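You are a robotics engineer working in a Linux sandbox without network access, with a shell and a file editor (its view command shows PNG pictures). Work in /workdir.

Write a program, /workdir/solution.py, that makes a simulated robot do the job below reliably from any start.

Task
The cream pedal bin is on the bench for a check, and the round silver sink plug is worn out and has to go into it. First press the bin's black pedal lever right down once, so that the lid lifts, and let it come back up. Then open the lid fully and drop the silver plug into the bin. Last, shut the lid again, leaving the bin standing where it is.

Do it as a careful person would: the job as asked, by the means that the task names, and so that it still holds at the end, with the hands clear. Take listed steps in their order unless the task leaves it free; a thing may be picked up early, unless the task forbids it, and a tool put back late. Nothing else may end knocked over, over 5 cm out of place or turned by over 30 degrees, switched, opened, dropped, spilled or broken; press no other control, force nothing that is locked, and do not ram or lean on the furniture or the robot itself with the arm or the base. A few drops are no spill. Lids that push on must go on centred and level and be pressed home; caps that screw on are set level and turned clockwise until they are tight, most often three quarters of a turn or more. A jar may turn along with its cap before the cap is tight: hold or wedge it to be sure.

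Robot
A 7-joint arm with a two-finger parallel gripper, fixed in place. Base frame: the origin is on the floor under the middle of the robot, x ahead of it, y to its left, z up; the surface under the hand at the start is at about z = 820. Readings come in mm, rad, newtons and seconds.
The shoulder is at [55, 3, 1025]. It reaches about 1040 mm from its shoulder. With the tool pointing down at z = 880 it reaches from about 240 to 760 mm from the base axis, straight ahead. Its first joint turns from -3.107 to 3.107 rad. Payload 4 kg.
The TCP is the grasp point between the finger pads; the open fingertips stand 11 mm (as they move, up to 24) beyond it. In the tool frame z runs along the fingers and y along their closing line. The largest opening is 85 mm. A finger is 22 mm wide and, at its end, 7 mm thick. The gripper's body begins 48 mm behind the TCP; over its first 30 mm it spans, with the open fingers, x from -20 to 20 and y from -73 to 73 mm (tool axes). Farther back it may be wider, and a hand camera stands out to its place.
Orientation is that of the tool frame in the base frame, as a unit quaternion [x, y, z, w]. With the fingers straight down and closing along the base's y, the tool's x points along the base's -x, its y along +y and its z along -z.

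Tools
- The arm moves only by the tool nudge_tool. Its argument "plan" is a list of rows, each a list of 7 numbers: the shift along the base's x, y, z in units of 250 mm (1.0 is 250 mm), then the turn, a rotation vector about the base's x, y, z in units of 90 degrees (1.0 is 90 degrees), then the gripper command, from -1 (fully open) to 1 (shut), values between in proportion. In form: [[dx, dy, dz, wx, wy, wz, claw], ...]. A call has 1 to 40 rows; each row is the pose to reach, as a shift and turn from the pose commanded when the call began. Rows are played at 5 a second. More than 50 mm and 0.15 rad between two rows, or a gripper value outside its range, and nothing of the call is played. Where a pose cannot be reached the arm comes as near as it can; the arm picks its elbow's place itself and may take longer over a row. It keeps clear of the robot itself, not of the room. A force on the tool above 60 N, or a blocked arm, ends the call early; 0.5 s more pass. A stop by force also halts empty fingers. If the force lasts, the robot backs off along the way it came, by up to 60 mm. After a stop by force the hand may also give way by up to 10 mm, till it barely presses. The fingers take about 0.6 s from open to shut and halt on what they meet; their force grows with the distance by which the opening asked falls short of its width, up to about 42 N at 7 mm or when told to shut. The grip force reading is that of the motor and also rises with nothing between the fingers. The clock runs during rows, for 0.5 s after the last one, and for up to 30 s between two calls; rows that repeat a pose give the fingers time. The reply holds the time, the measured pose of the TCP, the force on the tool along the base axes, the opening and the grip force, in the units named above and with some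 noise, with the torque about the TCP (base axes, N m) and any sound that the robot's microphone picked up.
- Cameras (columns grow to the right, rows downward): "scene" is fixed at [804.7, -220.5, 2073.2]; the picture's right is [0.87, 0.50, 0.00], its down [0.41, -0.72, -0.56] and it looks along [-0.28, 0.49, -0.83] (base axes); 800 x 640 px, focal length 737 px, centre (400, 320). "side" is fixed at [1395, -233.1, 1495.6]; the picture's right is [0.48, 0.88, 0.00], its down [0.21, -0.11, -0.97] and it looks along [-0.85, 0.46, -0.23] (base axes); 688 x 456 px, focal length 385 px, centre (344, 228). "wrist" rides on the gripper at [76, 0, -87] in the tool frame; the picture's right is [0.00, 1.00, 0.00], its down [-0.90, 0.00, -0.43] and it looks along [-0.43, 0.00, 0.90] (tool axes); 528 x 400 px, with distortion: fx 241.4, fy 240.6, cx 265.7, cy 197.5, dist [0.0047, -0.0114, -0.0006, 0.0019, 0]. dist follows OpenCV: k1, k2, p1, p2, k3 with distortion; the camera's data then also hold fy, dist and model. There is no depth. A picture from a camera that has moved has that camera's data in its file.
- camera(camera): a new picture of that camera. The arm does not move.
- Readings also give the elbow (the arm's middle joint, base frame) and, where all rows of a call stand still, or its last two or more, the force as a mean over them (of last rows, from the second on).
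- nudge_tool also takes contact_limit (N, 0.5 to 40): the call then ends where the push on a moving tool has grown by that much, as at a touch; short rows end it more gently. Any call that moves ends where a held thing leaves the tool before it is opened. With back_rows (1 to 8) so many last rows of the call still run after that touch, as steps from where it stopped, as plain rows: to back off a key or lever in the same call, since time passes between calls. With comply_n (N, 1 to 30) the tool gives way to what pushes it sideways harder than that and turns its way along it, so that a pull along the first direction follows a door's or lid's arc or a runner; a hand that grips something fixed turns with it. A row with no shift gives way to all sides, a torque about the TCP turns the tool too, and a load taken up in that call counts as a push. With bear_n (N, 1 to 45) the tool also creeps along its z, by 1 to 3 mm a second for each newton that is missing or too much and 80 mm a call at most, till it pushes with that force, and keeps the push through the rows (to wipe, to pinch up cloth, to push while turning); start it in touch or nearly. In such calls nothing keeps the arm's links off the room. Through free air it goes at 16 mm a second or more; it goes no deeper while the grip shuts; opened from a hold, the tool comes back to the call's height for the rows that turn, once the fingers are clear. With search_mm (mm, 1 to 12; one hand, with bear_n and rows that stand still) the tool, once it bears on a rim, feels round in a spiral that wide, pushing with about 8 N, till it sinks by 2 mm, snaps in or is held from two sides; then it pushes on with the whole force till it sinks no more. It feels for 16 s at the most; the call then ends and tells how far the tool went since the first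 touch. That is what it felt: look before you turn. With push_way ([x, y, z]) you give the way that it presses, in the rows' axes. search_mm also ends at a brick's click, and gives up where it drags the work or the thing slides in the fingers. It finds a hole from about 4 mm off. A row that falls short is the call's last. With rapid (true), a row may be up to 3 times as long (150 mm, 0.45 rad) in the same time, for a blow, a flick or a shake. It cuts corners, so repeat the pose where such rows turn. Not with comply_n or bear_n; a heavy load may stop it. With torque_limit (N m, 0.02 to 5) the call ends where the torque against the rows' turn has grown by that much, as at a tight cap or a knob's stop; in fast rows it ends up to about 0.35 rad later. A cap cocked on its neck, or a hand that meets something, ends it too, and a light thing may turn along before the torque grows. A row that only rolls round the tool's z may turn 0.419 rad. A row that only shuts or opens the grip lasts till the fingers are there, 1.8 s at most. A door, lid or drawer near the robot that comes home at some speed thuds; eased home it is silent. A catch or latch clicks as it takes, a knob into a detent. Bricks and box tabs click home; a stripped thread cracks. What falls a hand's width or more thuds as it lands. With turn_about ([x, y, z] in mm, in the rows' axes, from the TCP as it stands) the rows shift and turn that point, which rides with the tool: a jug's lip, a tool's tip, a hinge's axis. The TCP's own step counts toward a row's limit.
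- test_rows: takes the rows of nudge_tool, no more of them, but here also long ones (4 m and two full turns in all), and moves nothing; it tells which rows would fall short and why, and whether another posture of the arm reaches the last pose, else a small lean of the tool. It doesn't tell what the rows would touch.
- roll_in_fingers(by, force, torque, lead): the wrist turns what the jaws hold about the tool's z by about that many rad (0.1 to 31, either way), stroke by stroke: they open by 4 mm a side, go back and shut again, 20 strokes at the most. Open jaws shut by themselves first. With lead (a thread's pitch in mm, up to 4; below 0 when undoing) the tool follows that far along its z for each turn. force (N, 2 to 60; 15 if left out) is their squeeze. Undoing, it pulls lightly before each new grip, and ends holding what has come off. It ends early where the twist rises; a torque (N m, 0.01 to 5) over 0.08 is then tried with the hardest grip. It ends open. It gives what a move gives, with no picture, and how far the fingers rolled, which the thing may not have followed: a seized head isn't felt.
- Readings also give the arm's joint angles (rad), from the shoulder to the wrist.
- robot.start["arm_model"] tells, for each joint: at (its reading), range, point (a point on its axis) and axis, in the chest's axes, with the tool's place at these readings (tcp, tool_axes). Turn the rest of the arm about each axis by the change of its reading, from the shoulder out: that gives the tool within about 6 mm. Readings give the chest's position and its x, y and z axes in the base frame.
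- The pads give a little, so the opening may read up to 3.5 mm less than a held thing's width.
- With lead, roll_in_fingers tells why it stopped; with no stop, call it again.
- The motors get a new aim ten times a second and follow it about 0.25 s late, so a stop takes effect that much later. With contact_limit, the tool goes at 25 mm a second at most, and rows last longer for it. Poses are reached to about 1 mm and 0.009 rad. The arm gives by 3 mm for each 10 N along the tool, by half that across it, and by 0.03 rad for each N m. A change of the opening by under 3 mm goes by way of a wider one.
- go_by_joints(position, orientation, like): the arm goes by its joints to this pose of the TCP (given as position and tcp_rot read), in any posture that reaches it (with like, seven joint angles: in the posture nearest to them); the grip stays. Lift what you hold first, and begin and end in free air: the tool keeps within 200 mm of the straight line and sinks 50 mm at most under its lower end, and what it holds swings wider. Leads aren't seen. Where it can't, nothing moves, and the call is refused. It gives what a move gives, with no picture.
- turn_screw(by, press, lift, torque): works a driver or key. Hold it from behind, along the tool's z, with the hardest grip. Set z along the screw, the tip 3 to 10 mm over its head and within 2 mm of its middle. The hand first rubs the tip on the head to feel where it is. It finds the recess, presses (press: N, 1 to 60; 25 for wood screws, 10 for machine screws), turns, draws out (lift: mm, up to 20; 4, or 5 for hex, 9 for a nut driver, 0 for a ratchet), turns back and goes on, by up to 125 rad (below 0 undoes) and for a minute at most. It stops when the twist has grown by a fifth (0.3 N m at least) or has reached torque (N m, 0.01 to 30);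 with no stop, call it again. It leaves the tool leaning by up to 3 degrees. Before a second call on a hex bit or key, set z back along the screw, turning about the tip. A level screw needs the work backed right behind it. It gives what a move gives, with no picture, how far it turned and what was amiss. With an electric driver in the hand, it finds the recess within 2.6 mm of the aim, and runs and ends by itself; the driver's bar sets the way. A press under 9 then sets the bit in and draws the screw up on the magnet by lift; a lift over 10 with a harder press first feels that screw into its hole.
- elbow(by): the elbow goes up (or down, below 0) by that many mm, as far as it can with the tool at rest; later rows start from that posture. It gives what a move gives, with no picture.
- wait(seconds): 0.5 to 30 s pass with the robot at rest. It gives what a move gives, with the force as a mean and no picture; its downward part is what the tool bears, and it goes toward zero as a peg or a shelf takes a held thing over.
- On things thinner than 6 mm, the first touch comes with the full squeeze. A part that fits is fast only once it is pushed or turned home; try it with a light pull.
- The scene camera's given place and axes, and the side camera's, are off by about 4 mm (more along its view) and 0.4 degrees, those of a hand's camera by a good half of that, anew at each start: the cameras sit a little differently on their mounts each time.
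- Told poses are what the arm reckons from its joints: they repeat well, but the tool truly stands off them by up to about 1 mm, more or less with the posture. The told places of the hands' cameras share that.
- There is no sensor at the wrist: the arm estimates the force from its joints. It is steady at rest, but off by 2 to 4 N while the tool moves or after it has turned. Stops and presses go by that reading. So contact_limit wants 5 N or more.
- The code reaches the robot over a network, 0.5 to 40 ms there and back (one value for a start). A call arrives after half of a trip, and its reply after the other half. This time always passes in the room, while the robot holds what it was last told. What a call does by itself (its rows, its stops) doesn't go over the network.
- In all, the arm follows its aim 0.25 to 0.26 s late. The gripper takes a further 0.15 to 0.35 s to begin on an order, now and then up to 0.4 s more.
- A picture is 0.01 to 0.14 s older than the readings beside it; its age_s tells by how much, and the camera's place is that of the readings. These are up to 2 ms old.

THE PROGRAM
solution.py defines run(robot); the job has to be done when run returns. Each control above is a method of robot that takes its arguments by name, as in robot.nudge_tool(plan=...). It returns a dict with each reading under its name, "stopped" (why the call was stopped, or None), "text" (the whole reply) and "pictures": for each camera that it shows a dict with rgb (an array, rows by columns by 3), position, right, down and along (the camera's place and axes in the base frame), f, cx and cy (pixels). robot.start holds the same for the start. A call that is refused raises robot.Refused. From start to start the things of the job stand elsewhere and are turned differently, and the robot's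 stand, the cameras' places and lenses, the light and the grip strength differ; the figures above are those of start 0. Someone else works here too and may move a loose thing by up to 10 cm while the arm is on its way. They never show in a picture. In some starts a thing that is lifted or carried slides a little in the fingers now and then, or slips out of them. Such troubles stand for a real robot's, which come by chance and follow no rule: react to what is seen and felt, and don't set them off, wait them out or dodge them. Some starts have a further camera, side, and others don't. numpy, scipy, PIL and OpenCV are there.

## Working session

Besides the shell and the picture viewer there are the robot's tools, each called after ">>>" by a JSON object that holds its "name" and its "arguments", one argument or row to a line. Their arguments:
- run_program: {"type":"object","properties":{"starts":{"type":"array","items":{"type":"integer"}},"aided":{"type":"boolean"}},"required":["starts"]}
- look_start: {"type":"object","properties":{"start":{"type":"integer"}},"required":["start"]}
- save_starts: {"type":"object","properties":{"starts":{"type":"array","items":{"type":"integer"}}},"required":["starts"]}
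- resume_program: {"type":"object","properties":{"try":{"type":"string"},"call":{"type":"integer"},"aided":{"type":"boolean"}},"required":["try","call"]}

Start 0 reads:
time: 0.0
position: [371.1, -46.6, 1129.5]
tcp_rot: [-0.001, 1.0, 0.0, 0.001]
ft_force: [0.0, 0.0, 0.0]
moment: [0.0, 0.0, 0.0]
width: 85.3
finger_force: 0.0
joint angles: [-2.08, -0.438, -1.288, 1.567, -0.424, 1.691, -2.375]
elbow: [141.1, 165.1, 1403.0]
chest position: [-0.0, 0.1, 1024.8]
chest axes: [[1.0, 0.0, 0.0], [0.0, 1.0, 0.0], [0.0, 0.0, 1.0]]
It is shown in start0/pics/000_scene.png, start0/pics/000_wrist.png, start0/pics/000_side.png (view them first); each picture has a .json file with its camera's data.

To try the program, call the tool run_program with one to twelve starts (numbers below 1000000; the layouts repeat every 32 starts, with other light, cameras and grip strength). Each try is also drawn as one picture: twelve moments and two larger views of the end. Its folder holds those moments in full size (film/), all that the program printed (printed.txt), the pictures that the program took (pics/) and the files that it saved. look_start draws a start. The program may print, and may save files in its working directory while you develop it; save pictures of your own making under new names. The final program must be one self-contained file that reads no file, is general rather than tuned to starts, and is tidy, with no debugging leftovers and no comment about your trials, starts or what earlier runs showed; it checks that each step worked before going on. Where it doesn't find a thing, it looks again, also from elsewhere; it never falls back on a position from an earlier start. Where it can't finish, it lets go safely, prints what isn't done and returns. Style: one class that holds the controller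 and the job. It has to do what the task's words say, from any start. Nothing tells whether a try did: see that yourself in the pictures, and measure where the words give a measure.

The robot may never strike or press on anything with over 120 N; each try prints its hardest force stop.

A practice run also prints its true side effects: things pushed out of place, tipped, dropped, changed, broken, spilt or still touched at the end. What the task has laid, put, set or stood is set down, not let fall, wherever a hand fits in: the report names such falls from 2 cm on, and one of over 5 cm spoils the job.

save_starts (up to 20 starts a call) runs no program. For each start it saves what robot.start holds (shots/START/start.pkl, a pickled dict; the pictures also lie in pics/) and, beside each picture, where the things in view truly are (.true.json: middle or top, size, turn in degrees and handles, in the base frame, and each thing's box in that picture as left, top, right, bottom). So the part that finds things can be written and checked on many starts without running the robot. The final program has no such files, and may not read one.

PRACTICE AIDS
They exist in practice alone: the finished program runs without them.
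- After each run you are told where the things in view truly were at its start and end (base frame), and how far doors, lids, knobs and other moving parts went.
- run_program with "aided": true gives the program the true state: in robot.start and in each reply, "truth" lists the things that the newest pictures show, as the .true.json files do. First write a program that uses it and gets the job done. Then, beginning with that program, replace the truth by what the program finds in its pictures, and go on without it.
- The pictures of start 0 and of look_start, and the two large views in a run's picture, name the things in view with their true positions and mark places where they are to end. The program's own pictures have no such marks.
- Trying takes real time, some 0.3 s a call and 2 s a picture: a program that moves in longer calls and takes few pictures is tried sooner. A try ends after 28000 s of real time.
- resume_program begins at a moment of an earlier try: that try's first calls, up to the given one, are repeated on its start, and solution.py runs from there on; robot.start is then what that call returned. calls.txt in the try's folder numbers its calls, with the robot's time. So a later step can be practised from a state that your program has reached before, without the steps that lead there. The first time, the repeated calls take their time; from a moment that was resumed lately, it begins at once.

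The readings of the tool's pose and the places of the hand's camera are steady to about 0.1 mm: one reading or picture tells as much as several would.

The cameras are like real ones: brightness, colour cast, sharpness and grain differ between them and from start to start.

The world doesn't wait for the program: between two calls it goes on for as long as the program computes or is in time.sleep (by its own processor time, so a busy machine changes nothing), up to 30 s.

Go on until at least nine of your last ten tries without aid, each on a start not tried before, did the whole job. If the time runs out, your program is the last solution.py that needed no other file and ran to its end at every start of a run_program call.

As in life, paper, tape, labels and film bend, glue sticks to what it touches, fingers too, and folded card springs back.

```bash
cd /workdir; ls -laR . | head -50; cat start0/pics/*.json; nproc; python3 -c "import cv2, scipy, numpy; print(cv2.__version__, scipy.__version__, numpy.__version__)"; pip list 2>/dev/null
```

```text
.:
total 16
drwxr-xr-x  4 agent agent 4096 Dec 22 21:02 .
drwxr-xr-x 22 root  root  4096 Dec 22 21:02 ..
drwxr-xr-x  2 agent agent 4096 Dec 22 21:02 pics
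drwxr-xr-x  3 agent agent 4096 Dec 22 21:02 start0

./pics:
total 8
drwxr-xr-x 2 agent agent 4096 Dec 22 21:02 .
drwxr-xr-x 4 agent agent 4096 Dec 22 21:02 ..

./start0:
total 12
drwxr-xr-x 3 agent agent 4096 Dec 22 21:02 .
drwxr-xr-x 4 agent agent 4096 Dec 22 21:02 ..
drwxr-xr-x 2 agent agent 4096 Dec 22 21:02 pics

./start0/pics:
total 1428
drwxr-xr-x 2 agent agent   4096 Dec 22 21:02 .
drwxr-xr-x 3 agent agent   4096 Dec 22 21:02 ..
-rw-r--r-- 1 agent agent    193 Jan  1  1970 000_scene.json
-rw-r--r-- 1 agent agent 728769 Jan  1  1970 000_scene.png
-rw-r--r-- 1 agent agent    197 Jan  1  1970 000_side.json
-rw-r--r-- 1 agent agent 469408 Jan  1  1970 000_side.png
-rw-r--r-- 1 agent agent    271 Jan  1  1970 000_wrist.json
-rw-r--r-- 1 agent agent 237948 Jan  1  1970 000_wrist.png
{"position": [804.7, -220.5, 2073.2], "right": [0.868, 0.4966, 0.0], "down": [0.4108, -0.718, -0.5618], "along": [-0.279, 0.4877, -0.8272], "f": 736.6, "cx": 400.0, "cy": 320.0, "age_s": 0.094}{"position": [1395.0, -233.1, 1495.6], "right": [0.4776, 0.8786, 0.0], "down": [0.2054, -0.1117, -0.9723], "along": [-0.8542, 0.4644, -0.2338], "f": 384.9, "cx": 344.0, "cy": 228.0, "age_s": 0.086}{"position": [294.8, -46.5, 1216.7], "right": [-0.0011, 1.0, -0.0004], "down": [0.902, 0.0013, 0.4318], "along": [0.4318, 0.0001, -0.902], "f": 241.4, "cx": 265.7, "cy": 197.5, "fy": 240.6, "dist": [0.0047, -0.0114, -0.0006, 0.0019, 0], "model": "radial", "age_s": 0.104}2
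4.12.0 1.16.1 2.3.5
```

View /workdir/start0/pics/000_scene.png

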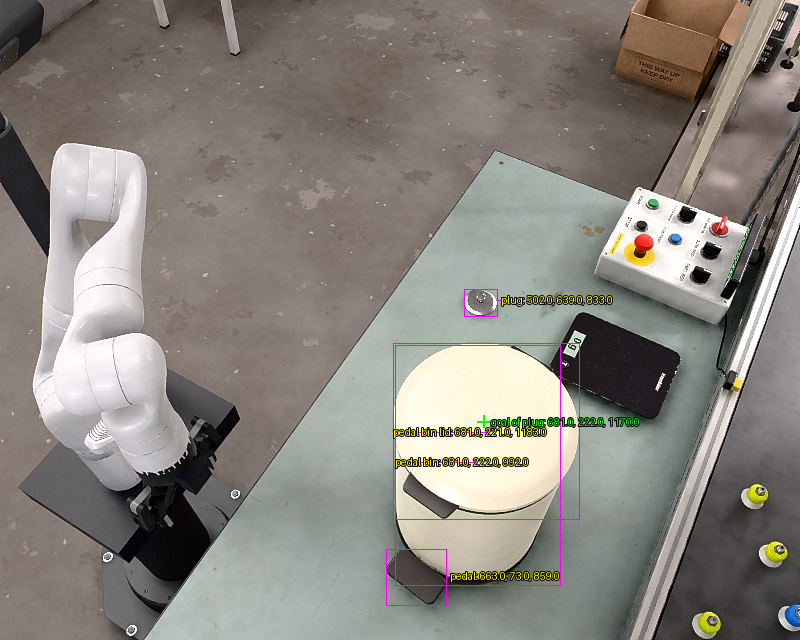

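View /workdir/start0/pics/000_wrist.png

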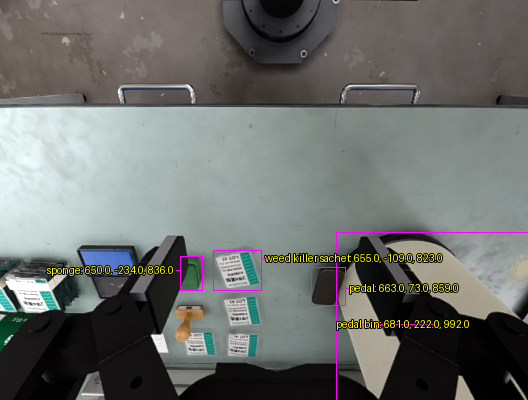

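View /workdir/start0/pics/000_side.png

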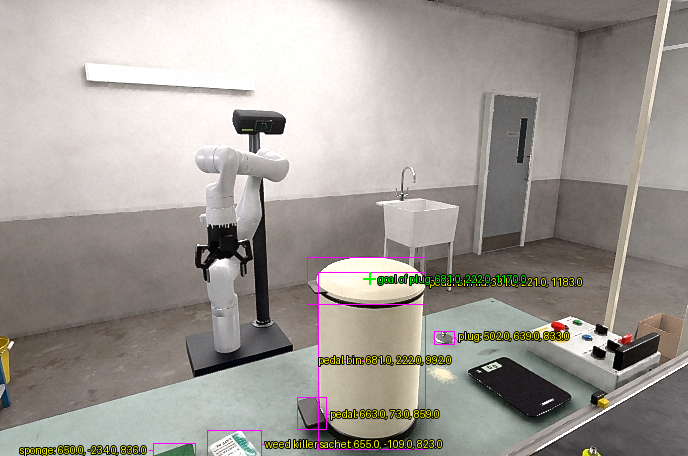

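>>> {"name": "save_starts", "arguments": {
  "starts": [0,1,2,3,4,5,6,7,8,9,10,11,12,13,14,15,16,17,18,19]
}}

```text
shots/0: start.pkl, pics/000_scene.true.json, pics/000_wrist.true.json, pics/000_side.true.json
shots/1: start.pkl, pics/000_scene.true.json, pics/000_wrist.true.json, pics/000_side.true.json
shots/2: start.pkl, pics/000_scene.true.json, pics/000_wrist.true.json, pics/000_side.true.json
shots/3: start.pkl, pics/000_scene.true.json, pics/000_wrist.true.json, pics/000_side.true.json
shots/4: start.pkl, pics/000_scene.true.json, pics/000_wrist.true.json, pics/000_side.true.json
shots/5: start.pkl, pics/000_scene.true.json, pics/000_wrist.true.json, pics/000_side.true.json
shots/6: start.pkl, pics/000_scene.true.json, pics/000_wrist.true.json, pics/000_side.true.json
shots/7: start.pkl, pics/000_scene.true.json, pics/000_wrist.true.json, pics/000_side.true.json
shots/8: start.pkl, pics/000_scene.true.json, pics/000_wrist.true.json, pics/000_side.true.json
shots/9: start.pkl, pics/000_scene.true.json, pics/000_wrist.true.json, pics/000_side.true.json
shots/10: start.pkl, pics/000_scene.true.json, pics/000_wrist.true.json, pics/000_side.true.json
shots/11: start.pkl, pics/000_scene.true.json, pics/000_wrist.true.json, pics/000_side.true.json
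shots/12: start.pkl, pics/000_scene.true.json, pics/000_wrist.true.json, pics/000_side.true.json
shots/13: start.pkl, pics/000_scene.true.json, pics/000_wrist.true.json, pics/000_side.true.json
shots/14: start.pkl, pics/000_scene.true.json, pics/000_wrist.true.json, pics/000_side.true.json
shots/15: start.pkl, pics/000_scene.true.json, pics/000_wrist.true.json, pics/000_side.true.json
shots/16: start.pkl, pics/000_scene.true.json, pics/000_wrist.true.json, pics/000_side.true.json
shots/17: start.pkl, pics/000_scene.true.json, pics/000_wrist.true.json, pics/000_side.true.json
shots/18: start.pkl, pics/000_scene.true.json, pics/000_wrist.true.json, pics/000_side.true.json
shots/19: start.pkl, pics/000_scene.true.json, pics/000_wrist.true.json, pics/000_side.true.json
```

```bash
cd /workdir; ls -R shots/0; cat shots/0/pics/*.true.json; python3 -c "
import pickle
d=pickle.load(open('shots/0/start.pkl','rb'))
for k,v in d.items():
    if k!='pictures': print(k, v)
for k,v in d['pictures'].items():
    print(k,{a:b for a,b in v.items() if a!='rgb'})
"
```

```text
shots/0:
pics
start.pkl

shots/0/pics:
000_scene.json
000_scene.png
000_scene.true.json
000_side.json
000_side.png
000_side.true.json
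000_wrist.json
000_wrist.png
000_wrist.true.json
{"time_s": 0.0, "things": [{"name": "pedal", "centre": [663.0, 73.0, 859.0], "handles": [[662.0, 70.0, 864.0]], "moves": "turns", "axis": [0.99, -0.12, 0.0], "pivot": [693.0, 316.0, 856.0], "now": -0.0, "shut_open": [0.0, 6.0], "box": [386, 549, 446, 605]}, {"name": "pedal bin lid", "centre": [681.0, 221.0, 1183.0], "handles": [[664.0, 86.0, 1171.0]], "moves": "turns", "axis": [-0.99, 0.12, 0.0], "pivot": [696.0, 346.0, 1169.0], "now": -0.0, "shut_open": [0.0, 94.0], "box": [393, 343, 579, 519]}, {"name": "plug", "centre": [502.0, 639.0, 833.0], "size": [68.0, 68.0, 27.0], "yaw": -146.0, "tilt": 0, "foot_top_z": [820.0, 847.0], "handles": [[502.0, 639.0, 842.0]], "box": [464, 289, 497, 316]}, {"name": "pedal bin", "centre": [681.0, 222.0, 992.0], "size": [250.0, 250.0, 345.0], "yaw": -7.0, "tilt": 0, "foot_top_z": [820.0, 1165.0], "box": [395, 345, 560, 585]}, {"name": "weed killer sachet", "centre": [655.0, -109.0, 823.0], "size": [96.0, 79.0, 6.0], "yaw": 13.0, "tilt": 0, "foot_top_z": [820.0, 826.0]}, {"name": "sponge", "centre": [650.0, -234.0, 836.0], "corners": [[620.0, -279.0, 849.0], [680.0, -279.0, 823.0], [680.0, -189.0, 823.0], [620.0, -189.0, 823.0]], "top_z": 852.0}]}{"time_s": 0.0, "things": [{"name": "pedal", "centre": [663.0, 73.0, 859.0], "handles": [[662.0, 70.0, 864.0]], "moves": "turns", "axis": [0.99, -0.12, 0.0], "pivot": [693.0, 316.0, 856.0], "now": -0.0, "shut_open": [0.0, 6.0], "box": [297, 397, 326, 429]}, {"name": "pedal bin lid", "centre": [681.0, 221.0, 1183.0], "handles": [[664.0, 86.0, 1171.0]], "moves": "turns", "axis": [-0.99, 0.12, 0.0], "pivot": [696.0, 346.0, 1169.0], "now": -0.0, "shut_open": [0.0, 94.0], "box": [307, 257, 425, 304]}, {"name": "plug", "centre": [502.0, 639.0, 833.0], "size":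 [68.0, 68.0, 27.0], "yaw": -146.0, "tilt": 0, "foot_top_z": [820.0, 847.0], "handles": [[502.0, 639.0, 842.0]], "box": [434, 331, 454, 344]}, {"name": "pedal bin", "centre": [681.0, 222.0, 992.0], "size": [250.0, 250.0, 345.0], "yaw": -7.0, "tilt": 0, "foot_top_z": [820.0, 1165.0], "box": [318, 272, 425, 449]}, {"name": "weed killer sachet", "centre": [655.0, -109.0, 823.0], "size": [96.0, 79.0, 6.0], "yaw": 13.0, "tilt": 0, "foot_top_z": [820.0, 826.0], "box": [207, 430, 261, 456]}, {"name": "sponge", "centre": [650.0, -234.0, 836.0], "corners": [[620.0, -279.0, 849.0], [680.0, -279.0, 823.0], [680.0, -189.0, 823.0], [620.0, -189.0, 823.0]], "top_z": 852.0, "box": [153, 443, 195, 456]}]}{"time_s": 0.0, "things": [{"name": "pedal", "centre": [663.0, 73.0, 859.0], "handles": [[662.0, 70.0, 864.0]], "moves": "turns", "axis": [0.99, -0.12, 0.0], "pivot": [693.0, 316.0, 856.0], "now": -0.0, "shut_open": [0.0, 6.0], "box": [311, 267, 345, 305]}, {"name": "pedal bin lid", "centre": [681.0, 221.0, 1183.0], "handles": [[664.0, 86.0, 1171.0]], "moves": "turns", "axis": [-0.99, 0.12, 0.0], "pivot": [696.0, 346.0, 1169.0], "now": -0.0, "shut_open": [0.0, 94.0]}, {"name": "plug", "centre": [502.0, 639.0, 833.0], "size": [68.0, 68.0, 27.0], "yaw": -146.0, "tilt": 0, "foot_top_z": [820.0, 847.0], "handles": [[502.0, 639.0, 842.0]]}, {"name": "pedal bin", "centre": [681.0, 222.0, 992.0], "size": [250.0, 250.0, 345.0], "yaw": -7.0, "tilt": 0, "foot_top_z": [820.0, 1165.0], "box": [336, 232, 535, 412]}, {"name": "weed killer sachet", "centre": [655.0, -109.0, 823.0], "size": [96.0, 79.0, 6.0], "yaw": 13.0, "tilt": 0, "foot_top_z": [820.0, 826.0], "box": [213, 250, 261, 290]}, {"name": "sponge", "centre": [650.0, -234.0, 836.0], "corners": [[620.0, -279.0, 849.0], [680.0, -279.0, 823.0],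 [680.0, -189.0, 823.0], [620.0, -189.0, 823.0]], "top_z": 852.0, "box": [180, 256, 202, 290]}]}stopped None
text time: 0.0
position: [371.1, -46.6, 1129.5]
tcp_rot: [-0.001, 1.0, 0.0, 0.001]
ft_force: [0.0, 0.0, 0.0]
moment: [0.0, 0.0, 0.0]
width: 85.3
finger_force: 0.0
joint angles: [-2.08, -0.438, -1.288, 1.567, -0.424, 1.691, -2.375]
elbow: [141.1, 165.1, 1403.0]
chest position: [-0.0, 0.1, 1024.8]
chest axes: [[1.0, 0.0, 0.0], [0.0, 1.0, 0.0], [0.0, 0.0, 1.0]]
time 0.0
position [371.1, -46.6, 1129.5]
tcp_rot [-0.001, 1.0, 0.0, 0.001]
ft_force [0.0, 0.0, 0.0]
moment [0.0, 0.0, 0.0]
width 85.3
finger_force 0.0
joint angles [-2.08, -0.438, -1.288, 1.567, -0.424, 1.691, -2.375]
elbow [141.1, 165.1, 1403.0]
chest position [-0.0, 0.1, 1024.8]
chest axes [[1.0, 0.0, 0.0], [0.0, 1.0, 0.0], [0.0, 0.0, 1.0]]
arm_model {'at': [-2.08043, -0.43808, -1.28788, 1.56713, -0.42377, 1.69157, -2.37504], 'range': [[-3.05433, 3.05433], [-2.19911, 2.19911], [-3.05433, 3.05433], [0.03491, 2.53073], [-3.05433, 3.05433], [-2.04204, 2.04204], [-3.05433, 3.05433]], 'point': [[60.0, 0.0, -128.4], [55.3, 2.6, 0.0], [93.3, 83.6, 190.5], [141.1, 165.5, 378.4], [294.5, 26.1, 401.2], [370.4, -46.6, 414.1], [370.8, -46.5, 246.7]], 'axis': [[0.0, 0.0, 1.0], [0.8729, -0.4878, 0.0], [-0.2069, -0.3703, -0.9056], [0.668, 0.6229, -0.4073], [-0.7156, 0.6878, -0.1218], [0.6929, 0.7211, 0.0008], [-0.0016, 0.0003, 1.0]], 'slides': [False, False, False, False, False, False, False], 'tcp': [371.0, -46.6, 104.6], 'tool_axes': [[-1.0, -0.0011, -0.0016], [-0.0011, 1.0, -0.0003], [0.0016, -0.0003, -1.0]]}
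scene {'position': array([ 804.7, -220.5, 2073.2]), 'right': array([0.868 , 0.4966, 0.    ]), 'down': array([ 0.4108, -0.718 , -0.5618]), 'along': array([-0.279 ,  0.4877, -0.8272]), 'f': 736.6, 'cx': 400.0, 'cy': 320.0, 'age_s': 0.094}
wrist {'position': array([ 294.8,  -46.5, 1216.7]), 'right': array([-1.1e-03,  1.0e+00, -4.0e-04]), 'down': array([0.902 , 0.0013, 0.4318]), 'along': array([ 4.318e-01,  1.000e-04, -9.020e-01]), 'f': 241.4, 'cx': 265.7, 'cy': 197.5, 'fy': 240.6, 'dist': array([ 0.0047, -0.0114, -0.0006,  0.0019,  0.    ]), 'model': 'radial', 'age_s': 0.104}
side {'position': array([1395. , -233.1, 1495.6]), 'right': array([0.4776, 0.8786, 0.    ]), 'down': array([ 0.2054, -0.1117, -0.9723]), 'along': array([-0.8542,  0.4644, -0.2338]), 'f': 384.9, 'cx': 344.0, 'cy': 228.0, 'age_s': 0.086}
```

```bash
cd /workdir; cat > summ.py <<'E'
import pickle,json,sys,glob,numpy as np
for s in sorted(int(x.split('/')[1]) for x in glob.glob('shots/*')):
    d=pickle.load(open(f'shots/{s}/start.pkl','rb'))
    t=json.load(open(f'shots/{s}/pics/000_scene.true.json'))['things']
    print('==',s,d['position'],d['tcp_rot'],d['chest position'],list(d['pictures']),d['pictures']['scene']['position'],d['pictures']['scene']['rgb'].shape,d['pictures']['scene']['f'],d['pictures']['wrist']['rgb'].shape,d['pictures']['wrist']['f'])
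    for x in t:
        print('   ',{k:v for k,v in x.items() if k not in('moves','now','tilt','corners')})
E
python3 summ.py | cut -c1-230
```

```text
== 0 [371.1, -46.6, 1129.5] [-0.001, 1.0, 0.0, 0.001] [-0.0, 0.1, 1024.8] ['scene', 'wrist', 'side'] [ 804.7 -220.5 2073.2] (640, 800, 3) 736.6 (400, 528, 3) 241.4
    {'name': 'pedal', 'centre': [663.0, 73.0, 859.0], 'handles': [[662.0, 70.0, 864.0]], 'axis': [0.99, -0.12, 0.0], 'pivot': [693.0, 316.0, 856.0], 'shut_open': [0.0, 6.0], 'box': [386, 549, 446, 605]}
    {'name': 'pedal bin lid', 'centre': [681.0, 221.0, 1183.0], 'handles': [[664.0, 86.0, 1171.0]], 'axis': [-0.99, 0.12, 0.0], 'pivot': [696.0, 346.0, 1169.0], 'shut_open': [0.0, 94.0], 'box': [393, 343, 579, 519]}
    {'name': 'plug', 'centre': [502.0, 639.0, 833.0], 'size': [68.0, 68.0, 27.0], 'yaw': -146.0, 'foot_top_z': [820.0, 847.0], 'handles': [[502.0, 639.0, 842.0]], 'box': [464, 289, 497, 316]}
    {'name': 'pedal bin', 'centre': [681.0, 222.0, 992.0], 'size': [250.0, 250.0, 345.0], 'yaw': -7.0, 'foot_top_z': [820.0, 1165.0], 'box': [395, 345, 560, 585]}
    {'name': 'weed killer sachet', 'centre': [655.0, -109.0, 823.0], 'size': [96.0, 79.0, 6.0], 'yaw': 13.0, 'foot_top_z': [820.0, 826.0]}
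    {'name': 'sponge', 'centre': [650.0, -234.0, 836.0], 'top_z': 852.0}
== 1 [484.9, -115.5, 1129.4] [0.0, 1.0, 0.0, 0.0] [-0.0, -0.1, 1024.8] ['scene', 'wrist', 'side'] [  -67.2 -1239.8  2339.4] (640, 800, 3) 879.2 (400, 528, 3) 241.4
    {'name': 'pedal', 'centre': [55.0, -715.0, 859.0], 'handles': [[52.0, -715.0, 864.0]], 'axis': [-0.16, -0.99, 0.0], 'pivot': [297.0, -754.0, 856.0], 'shut_open': [0.0, 6.0], 'box': [315, 506, 353, 563]}
    {'name': 'pedal bin lid', 'centre': [202.0, -739.0, 1183.0], 'handles': [[68.0, -717.0, 1171.0]], 'axis': [0.16, 0.99, 0.0], 'pivot': [326.0, -759.0, 1169.0], 'shut_open': [0.0, 94.0], 'box': [318, 357, 505, 515]}
    {'name': 'plug', 'centre': [645.0, -637.0, 833.0], 'size': [68.0, 68.0, 27.0], 'yaw': 178.0, 'foot_top_z': [820.0, 847.0], 'handles': [[645.0, -637.0, 842.0]], 'box': [577, 364, 612, 395]}
    {'name': 'pedal bin', 'centre': [203.0, -739.0, 992.0], 'size': [250.0, 250.0, 345.0], 'yaw': -99.0, 'foot_top_z': [820.0, 1165.0], 'box': [341, 389, 508, 587]}
== 2 [485.9, -111.2, 1129.5] [0.0, 1.0, 0.0, 0.0] [0.0, -0.1, 1024.7] ['scene', 'wrist', 'side'] [ 380.3 1020.7 2172. ] (640, 800, 3) 751.1 (400, 528, 3) 241.4
    {'name': 'pedal', 'centre': [504.0, 146.0, 859.0], 'handles': [[501.0, 147.0, 864.0]], 'axis': [-0.33, -0.95, 0.0], 'pivot': [736.0, 66.0, 856.0], 'shut_open': [0.0, 6.0], 'box': [387, 445, 425, 487]}
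    {'name': 'pedal bin lid', 'centre': [645.0, 97.0, 1183.0], 'handles': [[516.0, 142.0, 1171.0]], 'axis': [0.33, 0.95, 0.0], 'pivot': [764.0, 56.0, 1169.0], 'shut_open': [0.0, 94.0], 'box': [268, 288, 413, 389]}
    {'name': 'plug', 'centre': [526.0, 352.0, 833.0], 'size': [68.0, 68.0, 27.0], 'yaw': 86.0, 'foot_top_z': [820.0, 847.0], 'handles': [[526.0, 352.0, 842.0]], 'box': [360, 547, 396, 581]}
    {'name': 'pedal bin', 'centre': [646.0, 97.0, 992.0], 'size': [250.0, 250.0, 345.0], 'yaw': -109.0, 'foot_top_z': [820.0, 1165.0], 'box': [270, 300, 403, 497]}
    {'name': 'weed killer sachet', 'centre': [555.0, -250.0, 823.0], 'size': [96.0, 79.0, 6.0], 'yaw': 13.0, 'foot_top_z': [820.0, 826.0], 'box': [403, 325, 432, 350]}
    {'name': 'weed killer sachet', 'centre': [680.0, -245.0, 823.0], 'size': [96.0, 79.0, 6.0], 'yaw': 7.0, 'foot_top_z': [820.0, 826.0]}
    {'name': 'sponge', 'centre': [550.0, -375.0, 836.0], 'top_z': 852.0, 'box': [405, 283, 432, 318]}
    {'name': 'rubber stamp', 'centre': [675.0, -365.0, 859.0], 'size': [62.0, 32.0, 78.0], 'yaw': -90.0, 'foot_top_z': [820.0, 898.0], 'handles': [[675.0, -365.0, 881.0]], 'box': [365, 278, 380, 297]}
    {'name': 'spares drawer', 'centre': [412.0, -32.0, 701.0], 'handles': [[203.0, -32.0, 710.0]], 'axis': [-1.0, 0.0, 0.0], 'shut_open': [0.0, 340.0], 'box': [539, 429, 548, 484]}
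== 3 [372.4, -40.7, 1129.8] [-0.002, 1.0, -0.001, 0.002] [0.1, 0.2, 1024.8] ['scene', 'wrist', 'side'] [1166.   760.2 2180.8] (640, 800, 3) 869.6 (400, 528, 3) 241.4
    {'name': 'pedal', 'centre': [774.0, -33.0, 859.0], 'handles': [[773.0, -30.0, 864.0]], 'axis': [-0.98, -0.19, 0.0], 'pivot': [820.0, -273.0, 856.0], 'shut_open': [0.0, 6.0], 'box': [336, 528, 390, 573]}
    {'name': 'pedal bin lid', 'centre': [802.0, -179.0, 1183.0], 'handles': [[776.0, -45.0, 1171.0]], 'axis': [0.98, 0.19, 0.0], 'pivot': [825.0, -303.0, 1169.0], 'shut_open': [0.0, 94.0], 'box': [221, 327, 376, 441]}
    {'name': 'plug', 'centre': [455.0, 154.0, 833.0], 'size': [68.0, 68.0, 27.0], 'yaw': -93.0, 'foot_top_z': [820.0, 847.0], 'handles': [[455.0, 154.0, 842.0]], 'box': [551, 543, 589, 577]}
    {'name': 'pedal bin', 'centre': [802.0, -180.0, 992.0], 'size': [250.0, 250.0, 345.0], 'yaw': -169.0, 'foot_top_z': [820.0, 1165.0], 'box': [225, 330, 380, 568]}
== 4 [371.3, 32.0, 1129.2] [0.0, 1.0, 0.0, 0.0] [0.0, -0.0, 1025.0] ['scene', 'wrist', 'side'] [1044.5  886.6 2226.6] (640, 800, 3) 879.2 (400, 528, 3) 241.4
    {'name': 'pedal', 'centre': [643.0, 39.0, 859.0], 'handles': [[640.0, 38.0, 864.0]], 'axis': [0.11, -0.99, 0.0], 'pivot': [886.0, 65.0, 856.0], 'shut_open': [0.0, 6.0], 'box': [415, 442, 440, 488]}
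    {'name': 'pedal bin lid', 'centre': [791.0, 55.0, 1183.0], 'handles': [[656.0, 40.0, 1171.0]], 'axis': [-0.11, 0.99, 0.0], 'pivot': [916.0, 69.0, 1169.0], 'shut_open': [0.0, 94.0], 'box': [256, 329, 427, 458]}
    {'name': 'plug', 'centre': [451.0, 250.0, 833.0], 'size': [68.0, 68.0, 27.0], 'yaw': 3.0, 'foot_top_z': [820.0, 847.0], 'handles': [[451.0, 250.0, 842.0]], 'box': [544, 513, 582, 547]}
    {'name': 'pedal bin', 'centre': [792.0, 55.0, 992.0], 'size': [250.0, 250.0, 345.0], 'yaw': -84.0, 'foot_top_z': [820.0, 1165.0], 'box': [254, 402, 416, 573]}
== 5 [492.1, -81.9, 1129.0] [-0.001, 1.0, 0.0, -0.001] [-0.0, -0.1, 1024.7] ['scene', 'wrist', 'side'] [1220.2  486.1 1992.1] (640, 800, 3) 643.0 (400, 528, 3) 241.4
    {'name': 'pedal', 'centre': [640.0, 255.0, 859.0], 'handles': [[637.0, 257.0, 864.0]], 'axis': [-0.68, -0.73, 0.0], 'pivot': [818.0, 87.0, 856.0], 'shut_open': [0.0, 6.0], 'box': [436, 467, 465, 516]}
    {'name': 'pedal bin lid', 'centre': [748.0, 153.0, 1183.0], 'handles': [[649.0, 246.0, 1171.0]], 'axis': [0.68, 0.73, 0.0], 'pivot': [840.0, 66.0, 1169.0], 'shut_open': [0.0, 94.0], 'box': [281, 352, 459, 491]}
    {'name': 'plug', 'centre': [307.0, 365.0, 833.0], 'size': [68.0, 68.0, 27.0], 'yaw': 0.0, 'foot_top_z': [820.0, 847.0], 'handles': [[307.0, 365.0, 842.0]], 'box': [541, 391, 572, 416]}
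    {'name': 'pedal bin', 'centre': [749.0, 152.0, 992.0], 'size': [250.0, 250.0, 345.0], 'yaw': -133.0, 'foot_top_z': [820.0, 1165.0], 'box': [278, 414, 442, 587]}
    {'name': 'weed killer sachet', 'centre': [605.0, -225.0, 823.0], 'size': [96.0, 79.0, 6.0], 'yaw': 13.0, 'foot_top_z': [820.0, 826.0], 'box': [236, 372, 287, 413]}
    {'name': 'weed killer sachet', 'centre': [730.0, -220.0, 823.0], 'size': [96.0, 79.0, 6.0], 'yaw': 7.0, 'foot_top_z': [820.0, 826.0], 'box': [198, 410, 256, 458]}
    {'name': 'sponge', 'centre': [600.0, -350.0, 836.0], 'top_z': 852.0, 'box': [194, 345, 244, 386]}
    {'name': 'rubber stamp', 'centre': [725.0, -340.0, 859.0], 'size': [62.0, 32.0, 78.0], 'yaw': -90.0, 'foot_top_z': [820.0, 898.0], 'handles': [[725.0, -340.0, 881.0]], 'box': [171, 386, 201, 419]}
== 6 [373.4, -3.9, 1129.2] [0.0, 1.0, 0.0, 0.0] [0.1, 0.0, 1024.8] ['scene', 'wrist', 'side'] [1255.1  391.5 1973.8] (640, 800, 3) 726.5 (400, 528, 3) 241.4
    {'name': 'pedal', 'centre': [625.0, -12.0, 859.0], 'handles': [[623.0, -10.0, 864.0]], 'axis': [-0.38, -0.92, 0.0], 'pivot': [852.0, -105.0, 856.0], 'shut_open': [0.0, 6.0], 'box': [410, 473, 435, 518]}
    {'name': 'pedal bin lid', 'centre': [763.0, -69.0, 1183.0], 'handles': [[637.0, -17.0, 1171.0]], 'axis': [0.38, 0.92, 0.0], 'pivot': [879.0, -117.0, 1169.0], 'shut_open': [0.0, 94.0], 'box': [236, 352, 421, 493]}
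    {'name': 'plug', 'centre': [376.0, 269.0, 833.0], 'size': [68.0, 68.0, 27.0], 'yaw': -33.0, 'foot_top_z': [820.0, 847.0], 'handles': [[376.0, 269.0, 842.0]], 'box': [590, 466, 627, 497]}
    {'name': 'pedal bin', 'centre': [764.0, -69.0, 992.0], 'size': [250.0, 250.0, 345.0], 'yaw': -112.0, 'foot_top_z': [820.0, 1165.0], 'box': [234, 433, 412, 616]}
== 7 [373.6, -1.4, 1129.2] [0.001, 1.0, 0.0, 0.0] [0.0, 0.0, 1024.8] ['scene', 'wrist', 'side'] [-277.1  634.8 2259.9] (640, 800, 3) 876.7 (400, 528, 3) 241.4
    {'name': 'pedal', 'centre': [575.0, 185.0, 859.0], 'handles': [[574.0, 182.0, 864.0]], 'axis': [0.97, -0.23, 0.0], 'pivot': [631.0, 423.0, 856.0], 'shut_open': [0.0, 6.0], 'box': [420, 411, 450, 455]}
    {'name': 'pedal bin lid', 'centre': [609.0, 330.0, 1183.0], 'handles': [[578.0, 198.0, 1171.0]], 'axis': [-0.97, 0.23, 0.0], 'pivot': [638.0, 453.0, 1169.0], 'shut_open': [0.0, 94.0], 'box': [274, 280, 440, 400]}
    {'name': 'plug', 'centre': [441.0, 534.0, 833.0], 'size': [68.0, 68.0, 27.0], 'yaw': -140.0, 'foot_top_z': [820.0, 847.0], 'handles': [[441.0, 534.0, 842.0]], 'box': [265, 551, 304, 588]}
    {'name': 'pedal bin', 'centre': [610.0, 331.0, 992.0], 'size': [250.0, 250.0, 345.0], 'yaw': -13.0, 'foot_top_z': [820.0, 1165.0], 'box': [271, 328, 425, 512]}
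== 8 [372.3, -34.3, 1129.3] [0.0, 1.0, 0.0, 0.0] [0.0, 0.1, 1024.9] ['scene', 'wrist', 'side'] [1310.4 -212.5 1878.7] (640, 800, 3) 708.4 (400, 528, 3) 241.4
    {'name': 'pedal', 'centre': [651.0, -22.0, 859.0], 'handles': [[651.0, -19.0, 864.0]], 'axis': [-0.98, -0.21, 0.0], 'pivot': [703.0, -262.0, 856.0], 'shut_open': [0.0, 6.0], 'box': [421, 545, 454, 601]}
    {'name': 'pedal bin lid', 'centre': [683.0, -168.0, 1183.0], 'handles': [[654.0, -35.0, 1171.0]], 'axis': [0.98, 0.21, 0.0], 'pivot': [709.0, -291.0, 1169.0], 'shut_open': [0.0, 94.0], 'box': [234, 401, 443, 555]}
    {'name': 'plug', 'centre': [666.0, 222.0, 833.0], 'size': [68.0, 68.0, 27.0], 'yaw': 176.0, 'foot_top_z': [820.0, 847.0], 'handles': [[666.0, 222.0, 842.0]], 'box': [550, 550, 591, 586]}
    {'name': 'pedal bin', 'centre': [683.0, -169.0, 992.0], 'size': [250.0, 250.0, 345.0], 'yaw': -168.0, 'foot_top_z': [820.0, 1165.0], 'box': [230, 476, 427, 640]}
== 9 [489.6, 81.4, 1129.6] [0.001, 1.0, -0.001, 0.0] [-0.1, 0.2, 1024.6] ['scene', 'wrist', 'side'] [1164.    41.3 2030.2] (640, 800, 3) 754.0 (400, 528, 3) 241.4
    {'name': 'pedal', 'centre': [671.0, 41.0, 859.0], 'handles': [[670.0, 39.0, 864.0]], 'axis': [0.92, -0.38, 0.0], 'pivot': [764.0, 268.0, 856.0], 'shut_open': [0.0, 6.0], 'box': [292, 537, 327, 598]}
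    {'name': 'pedal bin lid', 'centre': [728.0, 179.0, 1183.0], 'handles': [[676.0, 53.0, 1171.0]], 'axis': [-0.92, 0.38, 0.0], 'pivot': [776.0, 296.0, 1169.0], 'shut_open': [0.0, 94.0], 'box': [292, 399, 508, 582]}
    {'name': 'plug', 'centre': [393.0, 136.0, 833.0], 'size': [68.0, 68.0, 27.0], 'yaw': 30.0, 'foot_top_z': [820.0, 847.0], 'handles': [[393.0, 136.0, 842.0]], 'box': [318, 407, 352, 437]}
    {'name': 'pedal bin', 'centre': [728.0, 180.0, 992.0], 'size': [250.0, 250.0, 345.0], 'yaw': -22.0, 'foot_top_z': [820.0, 1165.0], 'box': [318, 468, 511, 640]}
    {'name': 'spares drawer', 'centre': [512.0, 168.0, 701.0], 'handles': [[303.0, 168.0, 710.0]], 'axis': [-1.0, 0.0, 0.0], 'shut_open': [0.0, 340.0]}
== 10 [373.4, 13.8, 1129.3] [-0.001, 1.0, 0.0, 0.0] [0.1, -0.1, 1024.8] ['scene', 'wrist', 'side'] [ 763.  -442.7 2084.5] (640, 800, 3) 839.2 (400, 528, 3) 241.4
    {'name': 'pedal', 'centre': [639.0, -98.0, 859.0], 'handles': [[637.0, -101.0, 864.0]], 'axis': [0.72, -0.7, 0.0], 'pivot': [810.0, 77.0, 856.0], 'shut_open': [0.0, 6.0], 'box': [360, 552, 416, 622]}
    {'name': 'pedal bin lid', 'centre': [743.0, 8.0, 1183.0], 'handles': [[648.0, -89.0, 1171.0]], 'axis': [-0.72, 0.7, 0.0], 'pivot': [831.0, 98.0, 1169.0], 'shut_open': [0.0, 94.0], 'box': [374, 353, 603, 550]}
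    {'name': 'plug', 'centre': [417.0, 380.0, 833.0], 'size': [68.0, 68.0, 27.0], 'yaw': -116.0, 'foot_top_z': [820.0, 847.0], 'handles': [[417.0, 380.0, 842.0]], 'box': [329, 288, 366, 320]}
    {'name': 'pedal bin', 'centre': [744.0, 9.0, 992.0], 'size': [250.0, 250.0, 345.0], 'yaw': -44.0, 'foot_top_z': [820.0, 1165.0], 'box': [392, 376, 598, 630]}
== 11 [493.2, 66.8, 1129.5] [0.001, 1.0, 0.0, 0.001] [0.1, -0.0, 1024.9] ['scene', 'wrist', 'side'] [1015.6  173.3 2065. ] (640, 800, 3) 723.3 (400, 528, 3) 241.4
    {'name': 'pedal', 'centre': [588.0, 277.0, 859.0], 'handles': [[589.0, 275.0, 864.0]], 'axis': [0.95, 0.31, 0.0], 'pivot': [512.0, 510.0, 856.0], 'shut_open': [0.0, 6.0], 'box': [350, 552, 402, 611]}
    {'name': 'pedal bin lid', 'centre': [542.0, 419.0, 1183.0], 'handles': [[584.0, 290.0, 1171.0]], 'axis': [-0.95, -0.31, 0.0], 'pivot': [503.0, 539.0, 1169.0], 'shut_open': [0.0, 94.0], 'box': [360, 363, 546, 521]}
    {'name': 'plug', 'centre': [482.0, 717.0, 833.0], 'size': [68.0, 68.0, 27.0], 'yaw': -162.0, 'foot_top_z': [820.0, 847.0], 'handles': [[482.0, 717.0, 842.0]], 'box': [559, 445, 596, 477]}
    {'name': 'pedal bin', 'centre': [542.0, 420.0, 992.0], 'size': [250.0, 250.0, 345.0], 'yaw': 18.0, 'foot_top_z': [820.0, 1165.0], 'box': [373, 375, 537, 609]}
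== 12 [489.5, 84.2, 1129.5] [0.0, 1.0, 0.001, 0.0] [0.0, 0.0, 1024.8] ['scene', 'wrist', 'side'] [  91.6 -593.2 1888.6] (640, 800, 3) 654.1 (400, 528, 3) 241.4
    {'name': 'pedal', 'centre': [621.0, -169.0, 859.0], 'handles': [[621.0, -166.0, 864.0]], 'axis': [-0.98, -0.21, 0.0], 'pivot': [672.0, -409.0, 856.0], 'shut_open': [0.0, 6.0], 'box': [350, 478, 380, 527]}
    {'name': 'pedal bin lid', 'centre': [652.0, -315.0, 1183.0], 'handles': [[624.0, -182.0, 1171.0]], 'axis': [0.98, 0.21, 0.0], 'pivot': [679.0, -438.0, 1169.0], 'shut_open': [0.0, 94.0], 'box': [361, 349, 550, 488]}
    {'name': 'plug', 'centre': [788.0, 119.0, 833.0], 'size': [68.0, 68.0, 27.0], 'yaw': -163.0, 'foot_top_z': [820.0, 847.0], 'handles': [[788.0, 119.0, 842.0]], 'box': [296, 381, 327, 405]}
    {'name': 'pedal bin', 'centre': [653.0, -316.0, 992.0], 'size': [250.0, 250.0, 345.0], 'yaw': -168.0, 'foot_top_z': [820.0, 1165.0], 'box': [376, 416, 553, 610]}
== 13 [373.7, -14.3, 1129.1] [0.001, 1.0, 0.002, 0.0] [0.1, -0.1, 1024.8] ['scene', 'wrist', 'side'] [-207.7  597.8 1984.3] (640, 800, 3) 529.3 (400, 528, 3) 241.4
    {'name': 'pedal', 'centre': [335.0, 546.0, 859.0], 'handles': [[332.0, 545.0, 864.0]], 'axis': [0.25, -0.97, 0.0], 'pivot': [572.0, 607.0, 856.0], 'shut_open': [0.0, 6.0], 'box': [335, 461, 379, 496]}
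    {'name': 'pedal bin lid', 'centre': [479.0, 583.0, 1183.0], 'handles': [[347.0, 549.0, 1171.0]], 'axis': [-0.25, 0.97, 0.0], 'pivot': [601.0, 615.0, 1169.0], 'shut_open': [0.0, 94.0], 'box': [250, 299, 377, 405]}
    {'name': 'plug', 'centre': [137.0, 509.0, 833.0], 'size': [68.0, 68.0, 27.0], 'yaw': -41.0, 'foot_top_z': [820.0, 847.0], 'handles': [[137.0, 509.0, 842.0]], 'box': [379, 551, 412, 586]}
    {'name': 'pedal bin', 'centre': [480.0, 583.0, 992.0], 'size': [250.0, 250.0, 345.0], 'yaw': -76.0, 'foot_top_z': [820.0, 1165.0], 'box': [257, 298, 381, 483]}
== 14 [373.2, 0.9, 1129.3] [0.0, 1.0, -0.002, 0.0] [0.0, -0.1, 1024.9] ['scene', 'wrist', 'side'] [ 769.5 -836.8 2002.3] (640, 800, 3) 681.3 (400, 528, 3) 241.4
    {'name': 'pedal', 'centre': [361.0, -452.0, 859.0], 'handles': [[362.0, -449.0, 864.0]], 'axis': [-0.93, 0.36, 0.0], 'pivot': [274.0, -681.0, 856.0], 'shut_open': [0.0, 6.0], 'box': [418, 487, 449, 541]}
    {'name': 'pedal bin lid', 'centre': [308.0, -591.0, 1183.0], 'handles': [[356.0, -464.0, 1171.0]], 'axis': [0.93, -0.36, 0.0], 'pivot': [263.0, -709.0, 1169.0], 'shut_open': [0.0, 94.0], 'box': [244, 368, 439, 527]}
    {'name': 'plug', 'centre': [334.0, -194.0, 833.0], 'size': [68.0, 68.0, 27.0], 'yaw': -57.0, 'foot_top_z': [820.0, 847.0], 'handles': [[334.0, -194.0, 842.0]], 'box': [501, 422, 536, 452]}
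    {'name': 'pedal bin', 'centre': [308.0, -592.0, 992.0], 'size': [250.0, 250.0, 345.0], 'yaw': 159.0, 'foot_top_z': [820.0, 1165.0], 'box': [240, 440, 420, 619]}
== 15 [492.7, -77.4, 1129.7] [0.0, 1.0, 0.0, 0.0] [0.0, -0.1, 1024.7] ['scene', 'wrist', 'side'] [1413.2 -341.5 1829.6] (640, 800, 3) 673.6 (400, 528, 3) 241.4
    {'name': 'pedal', 'centre': [705.0, -274.0, 859.0], 'handles': [[703.0, -276.0, 864.0]], 'axis': [0.8, -0.59, 0.0], 'pivot': [850.0, -77.0, 856.0], 'shut_open': [0.0, 6.0], 'box': [269, 555, 301, 610]}
    {'name': 'pedal bin lid', 'centre': [793.0, -154.0, 1183.0], 'handles': [[713.0, -263.0, 1171.0]], 'axis': [-0.8, 0.59, 0.0], 'pivot': [868.0, -52.0, 1169.0], 'shut_open': [0.0, 94.0], 'box': [266, 399, 470, 543]}
    {'name': 'plug', 'centre': [667.0, 221.0, 833.0], 'size': [68.0, 68.0, 27.0], 'yaw': 168.0, 'foot_top_z': [820.0, 847.0], 'handles': [[667.0, 221.0, 842.0]], 'box': [527, 485, 563, 513]}
    {'name': 'pedal bin', 'centre': [794.0, -153.0, 992.0], 'size': [250.0, 250.0, 345.0], 'yaw': -36.0, 'foot_top_z': [820.0, 1165.0], 'box': [285, 460, 474, 640]}
== 16 [487.0, -106.9, 1129.2] [-0.001, 1.0, 0.0, 0.0] [-0.1, 0.1, 1024.9] ['scene', 'wrist', 'side'] [1210.7  669.1 1879.1] (640, 800, 3) 652.8 (400, 528, 3) 241.4
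    {'name': 'pedal', 'centre': [659.0, 225.0, 859.0], 'handles': [[657.0, 227.0, 864.0]], 'axis': [-0.62, -0.78, 0.0], 'pivot': [852.0, 73.0, 856.0], 'shut_open': [0.0, 6.0], 'box': [432, 513, 463, 561]}
    {'name': 'pedal bin lid', 'centre': [776.0, 133.0, 1183.0], 'handles': [[669.0, 217.0, 1171.0]], 'axis': [0.62, 0.78, 0.0], 'pivot': [875.0, 55.0, 1169.0], 'shut_open': [0.0, 94.0], 'box': [274, 362, 456, 489]}
    {'name': 'plug', 'centre': [474.0, 315.0, 833.0], 'size': [68.0, 68.0, 27.0], 'yaw': 37.0, 'foot_top_z': [820.0, 847.0], 'handles': [[474.0, 315.0, 842.0]], 'box': [528, 504, 564, 535]}
    {'name': 'pedal bin', 'centre': [777.0, 132.0, 992.0], 'size': [250.0, 250.0, 345.0], 'yaw': -128.0, 'foot_top_z': [820.0, 1165.0], 'box': [271, 406, 439, 622]}
    {'name': 'weed killer sachet', 'centre': [655.0, -221.0, 823.0], 'size': [96.0, 79.0, 6.0], 'yaw': 13.0, 'foot_top_z': [820.0, 826.0]}
    {'name': 'sponge', 'centre': [650.0, -346.0, 836.0], 'top_z': 852.0, 'box': [246, 366, 290, 407]}
    {'name': 'weed killer sachet', 'centre': [780.0, -216.0, 823.0], 'size': [96.0, 79.0, 6.0], 'yaw': 7.0, 'foot_top_z': [820.0, 826.0], 'box': [223, 428, 273, 474]}
== 17 [373.5, -12.4, 1129.6] [0.0, 1.0, 0.001, 0.002] [-0.2, 0.1, 1024.8] ['scene', 'wrist', 'side'] [ 999.6  437.  2000. ] (640, 800, 3) 679.5 (400, 528, 3) 241.4
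    {'name': 'pedal', 'centre': [658.0, 56.0, 859.0], 'handles': [[657.0, 59.0, 864.0]], 'axis': [-0.95, -0.3, 0.0], 'pivot': [733.0, -178.0, 856.0], 'shut_open': [0.0, 6.0], 'box': [388, 541, 437, 597]}
    {'name': 'pedal bin lid', 'centre': [704.0, -86.0, 1183.0], 'handles': [[662.0, 44.0, 1171.0]], 'axis': [0.95, 0.3, 0.0], 'pivot': [742.0, -206.0, 1169.0], 'shut_open': [0.0, 94.0], 'box': [243, 357, 423, 500]}
    {'name': 'plug', 'centre': [298.0, 105.0, 833.0], 'size': [68.0, 68.0, 27.0], 'yaw': 1.0, 'foot_top_z': [820.0, 847.0], 'handles': [[298.0, 105.0, 842.0]], 'box': [552, 467, 587, 498]}
    {'name': 'pedal bin', 'centre': [704.0, -87.0, 992.0], 'size': [250.0, 250.0, 345.0], 'yaw': -162.0, 'foot_top_z': [820.0, 1165.0], 'box': [250, 370, 412, 602]}
    {'name': 'spares drawer', 'centre': [412.0, 68.0, 701.0], 'handles': [[203.0, 68.0, 710.0]], 'axis': [-1.0, 0.0, 0.0], 'shut_open': [0.0, 340.0]}
== 18 [370.4, -52.9, 1129.4] [0.0, 1.0, 0.0, 0.001] [-0.1, 0.2, 1024.9] ['scene', 'wrist', 'side'] [1062.6 1012.4 2169.1] (640, 800, 3) 760.8 (400, 528, 3) 241.4
    {'name': 'pedal', 'centre': [512.0, 207.0, 859.0], 'handles': [[510.0, 209.0, 864.0]], 'axis': [-0.55, -0.84, 0.0], 'pivot': [717.0, 73.0, 856.0], 'shut_open': [0.0, 6.0], 'box': [406, 436, 431, 474]}
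    {'name': 'pedal bin lid', 'centre': [637.0, 126.0, 1183.0], 'handles': [[523.0, 200.0, 1171.0]], 'axis': [0.55, 0.84, 0.0], 'pivot': [743.0, 57.0, 1169.0], 'shut_open': [0.0, 94.0], 'box': [273, 301, 421, 402]}
    {'name': 'plug', 'centre': [443.0, 480.0, 833.0], 'size': [68.0, 68.0, 27.0], 'yaw': -140.0, 'foot_top_z': [820.0, 847.0], 'handles': [[443.0, 480.0, 842.0]], 'box': [507, 533, 542, 565]}
    {'name': 'pedal bin', 'centre': [638.0, 125.0, 992.0], 'size': [250.0, 250.0, 345.0], 'yaw': -123.0, 'foot_top_z': [820.0, 1165.0], 'box': [270, 331, 408, 514]}
    {'name': 'weed killer sachet', 'centre': [580.0, -240.0, 823.0], 'size': [96.0, 79.0, 6.0], 'yaw': 13.0, 'foot_top_z': [820.0, 826.0]}
== 19 [489.1, 89.3, 1129.2] [0.0, 1.0, 0.001, 0.001] [-0.1, 0.0, 1024.8] ['scene', 'wrist', 'side'] [ -24.8 -657.8 2190.8] (640, 800, 3) 879.2 (400, 528, 3) 241.4
    {'name': 'pedal', 'centre': [621.0, -231.0, 859.0], 'handles': [[619.0, -229.0, 864.0]], 'axis': [-0.67, -0.74, 0.0], 'pivot': [803.0, -394.0, 856.0], 'shut_open': [0.0, 6.0], 'box': [385, 506, 425, 560]}
    {'name': 'pedal bin lid', 'centre': [732.0, -330.0, 1183.0], 'handles': [[631.0, -239.0, 1171.0]], 'axis': [0.67, 0.74, 0.0], 'pivot': [826.0, -414.0, 1169.0], 'shut_open': [0.0, 94.0], 'box': [403, 333, 590, 470]}
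    {'name': 'plug', 'centre': [810.0, 240.0, 833.0], 'size': [68.0, 68.0, 27.0], 'yaw': -86.0, 'foot_top_z': [820.0, 847.0], 'handles': [[810.0, 240.0, 842.0]], 'box': [246, 349, 279, 375]}
    {'name': 'pedal bin', 'centre': [733.0, -331.0, 992.0], 'size': [250.0, 250.0, 345.0], 'yaw': -132.0, 'foot_top_z': [820.0, 1165.0], 'box': [416, 361, 592, 589]}
```

```bash
cd /workdir; cat > mont.py <<'E'
import pickle,sys,cv2,numpy as np
def mont(ims,cols,w,h,labels=None):
    rows=(len(ims)+cols-1)//cols
    M=np.zeros((rows*h,cols*w,3),np.uint8)
    for i,im in enumerate(ims):
        s=min(w/im.shape[1],h/im.shape[0])
        im=cv2.resize(im,None,fx=s,fy=s,interpolation=cv2.INTER_AREA if s<1 else cv2.INTER_CUBIC)[:h,:w].copy()
        if labels: cv2.putText(im,str(labels[i]),(4,18),0,0.6,(0,255,255),2)
        M[i//cols*h:i//cols*h+im.shape[0],i%cols*w:i%cols*w+im.shape[1]]=im
    return M
if __name__=='__main__':
    cam=sys.argv[1]; ss=eval(sys.argv[2])
    ims=[pickle.load(open(f'shots/{s}/start.pkl','rb'))['pictures'][cam]['rgb'][...,::-1] for s in ss]
    cv2.imwrite(sys.argv[3],mont(ims,4,500,400,list(ss)))
E
mkdir -p v; python3 mont.py scene "range(0,12)" v/m1.png;python3 mont.py scene "range(12,20)" v/m2.png; python3 mont.py wrist "range(0,12)" v/m3.png
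```

```text
(no output)
```

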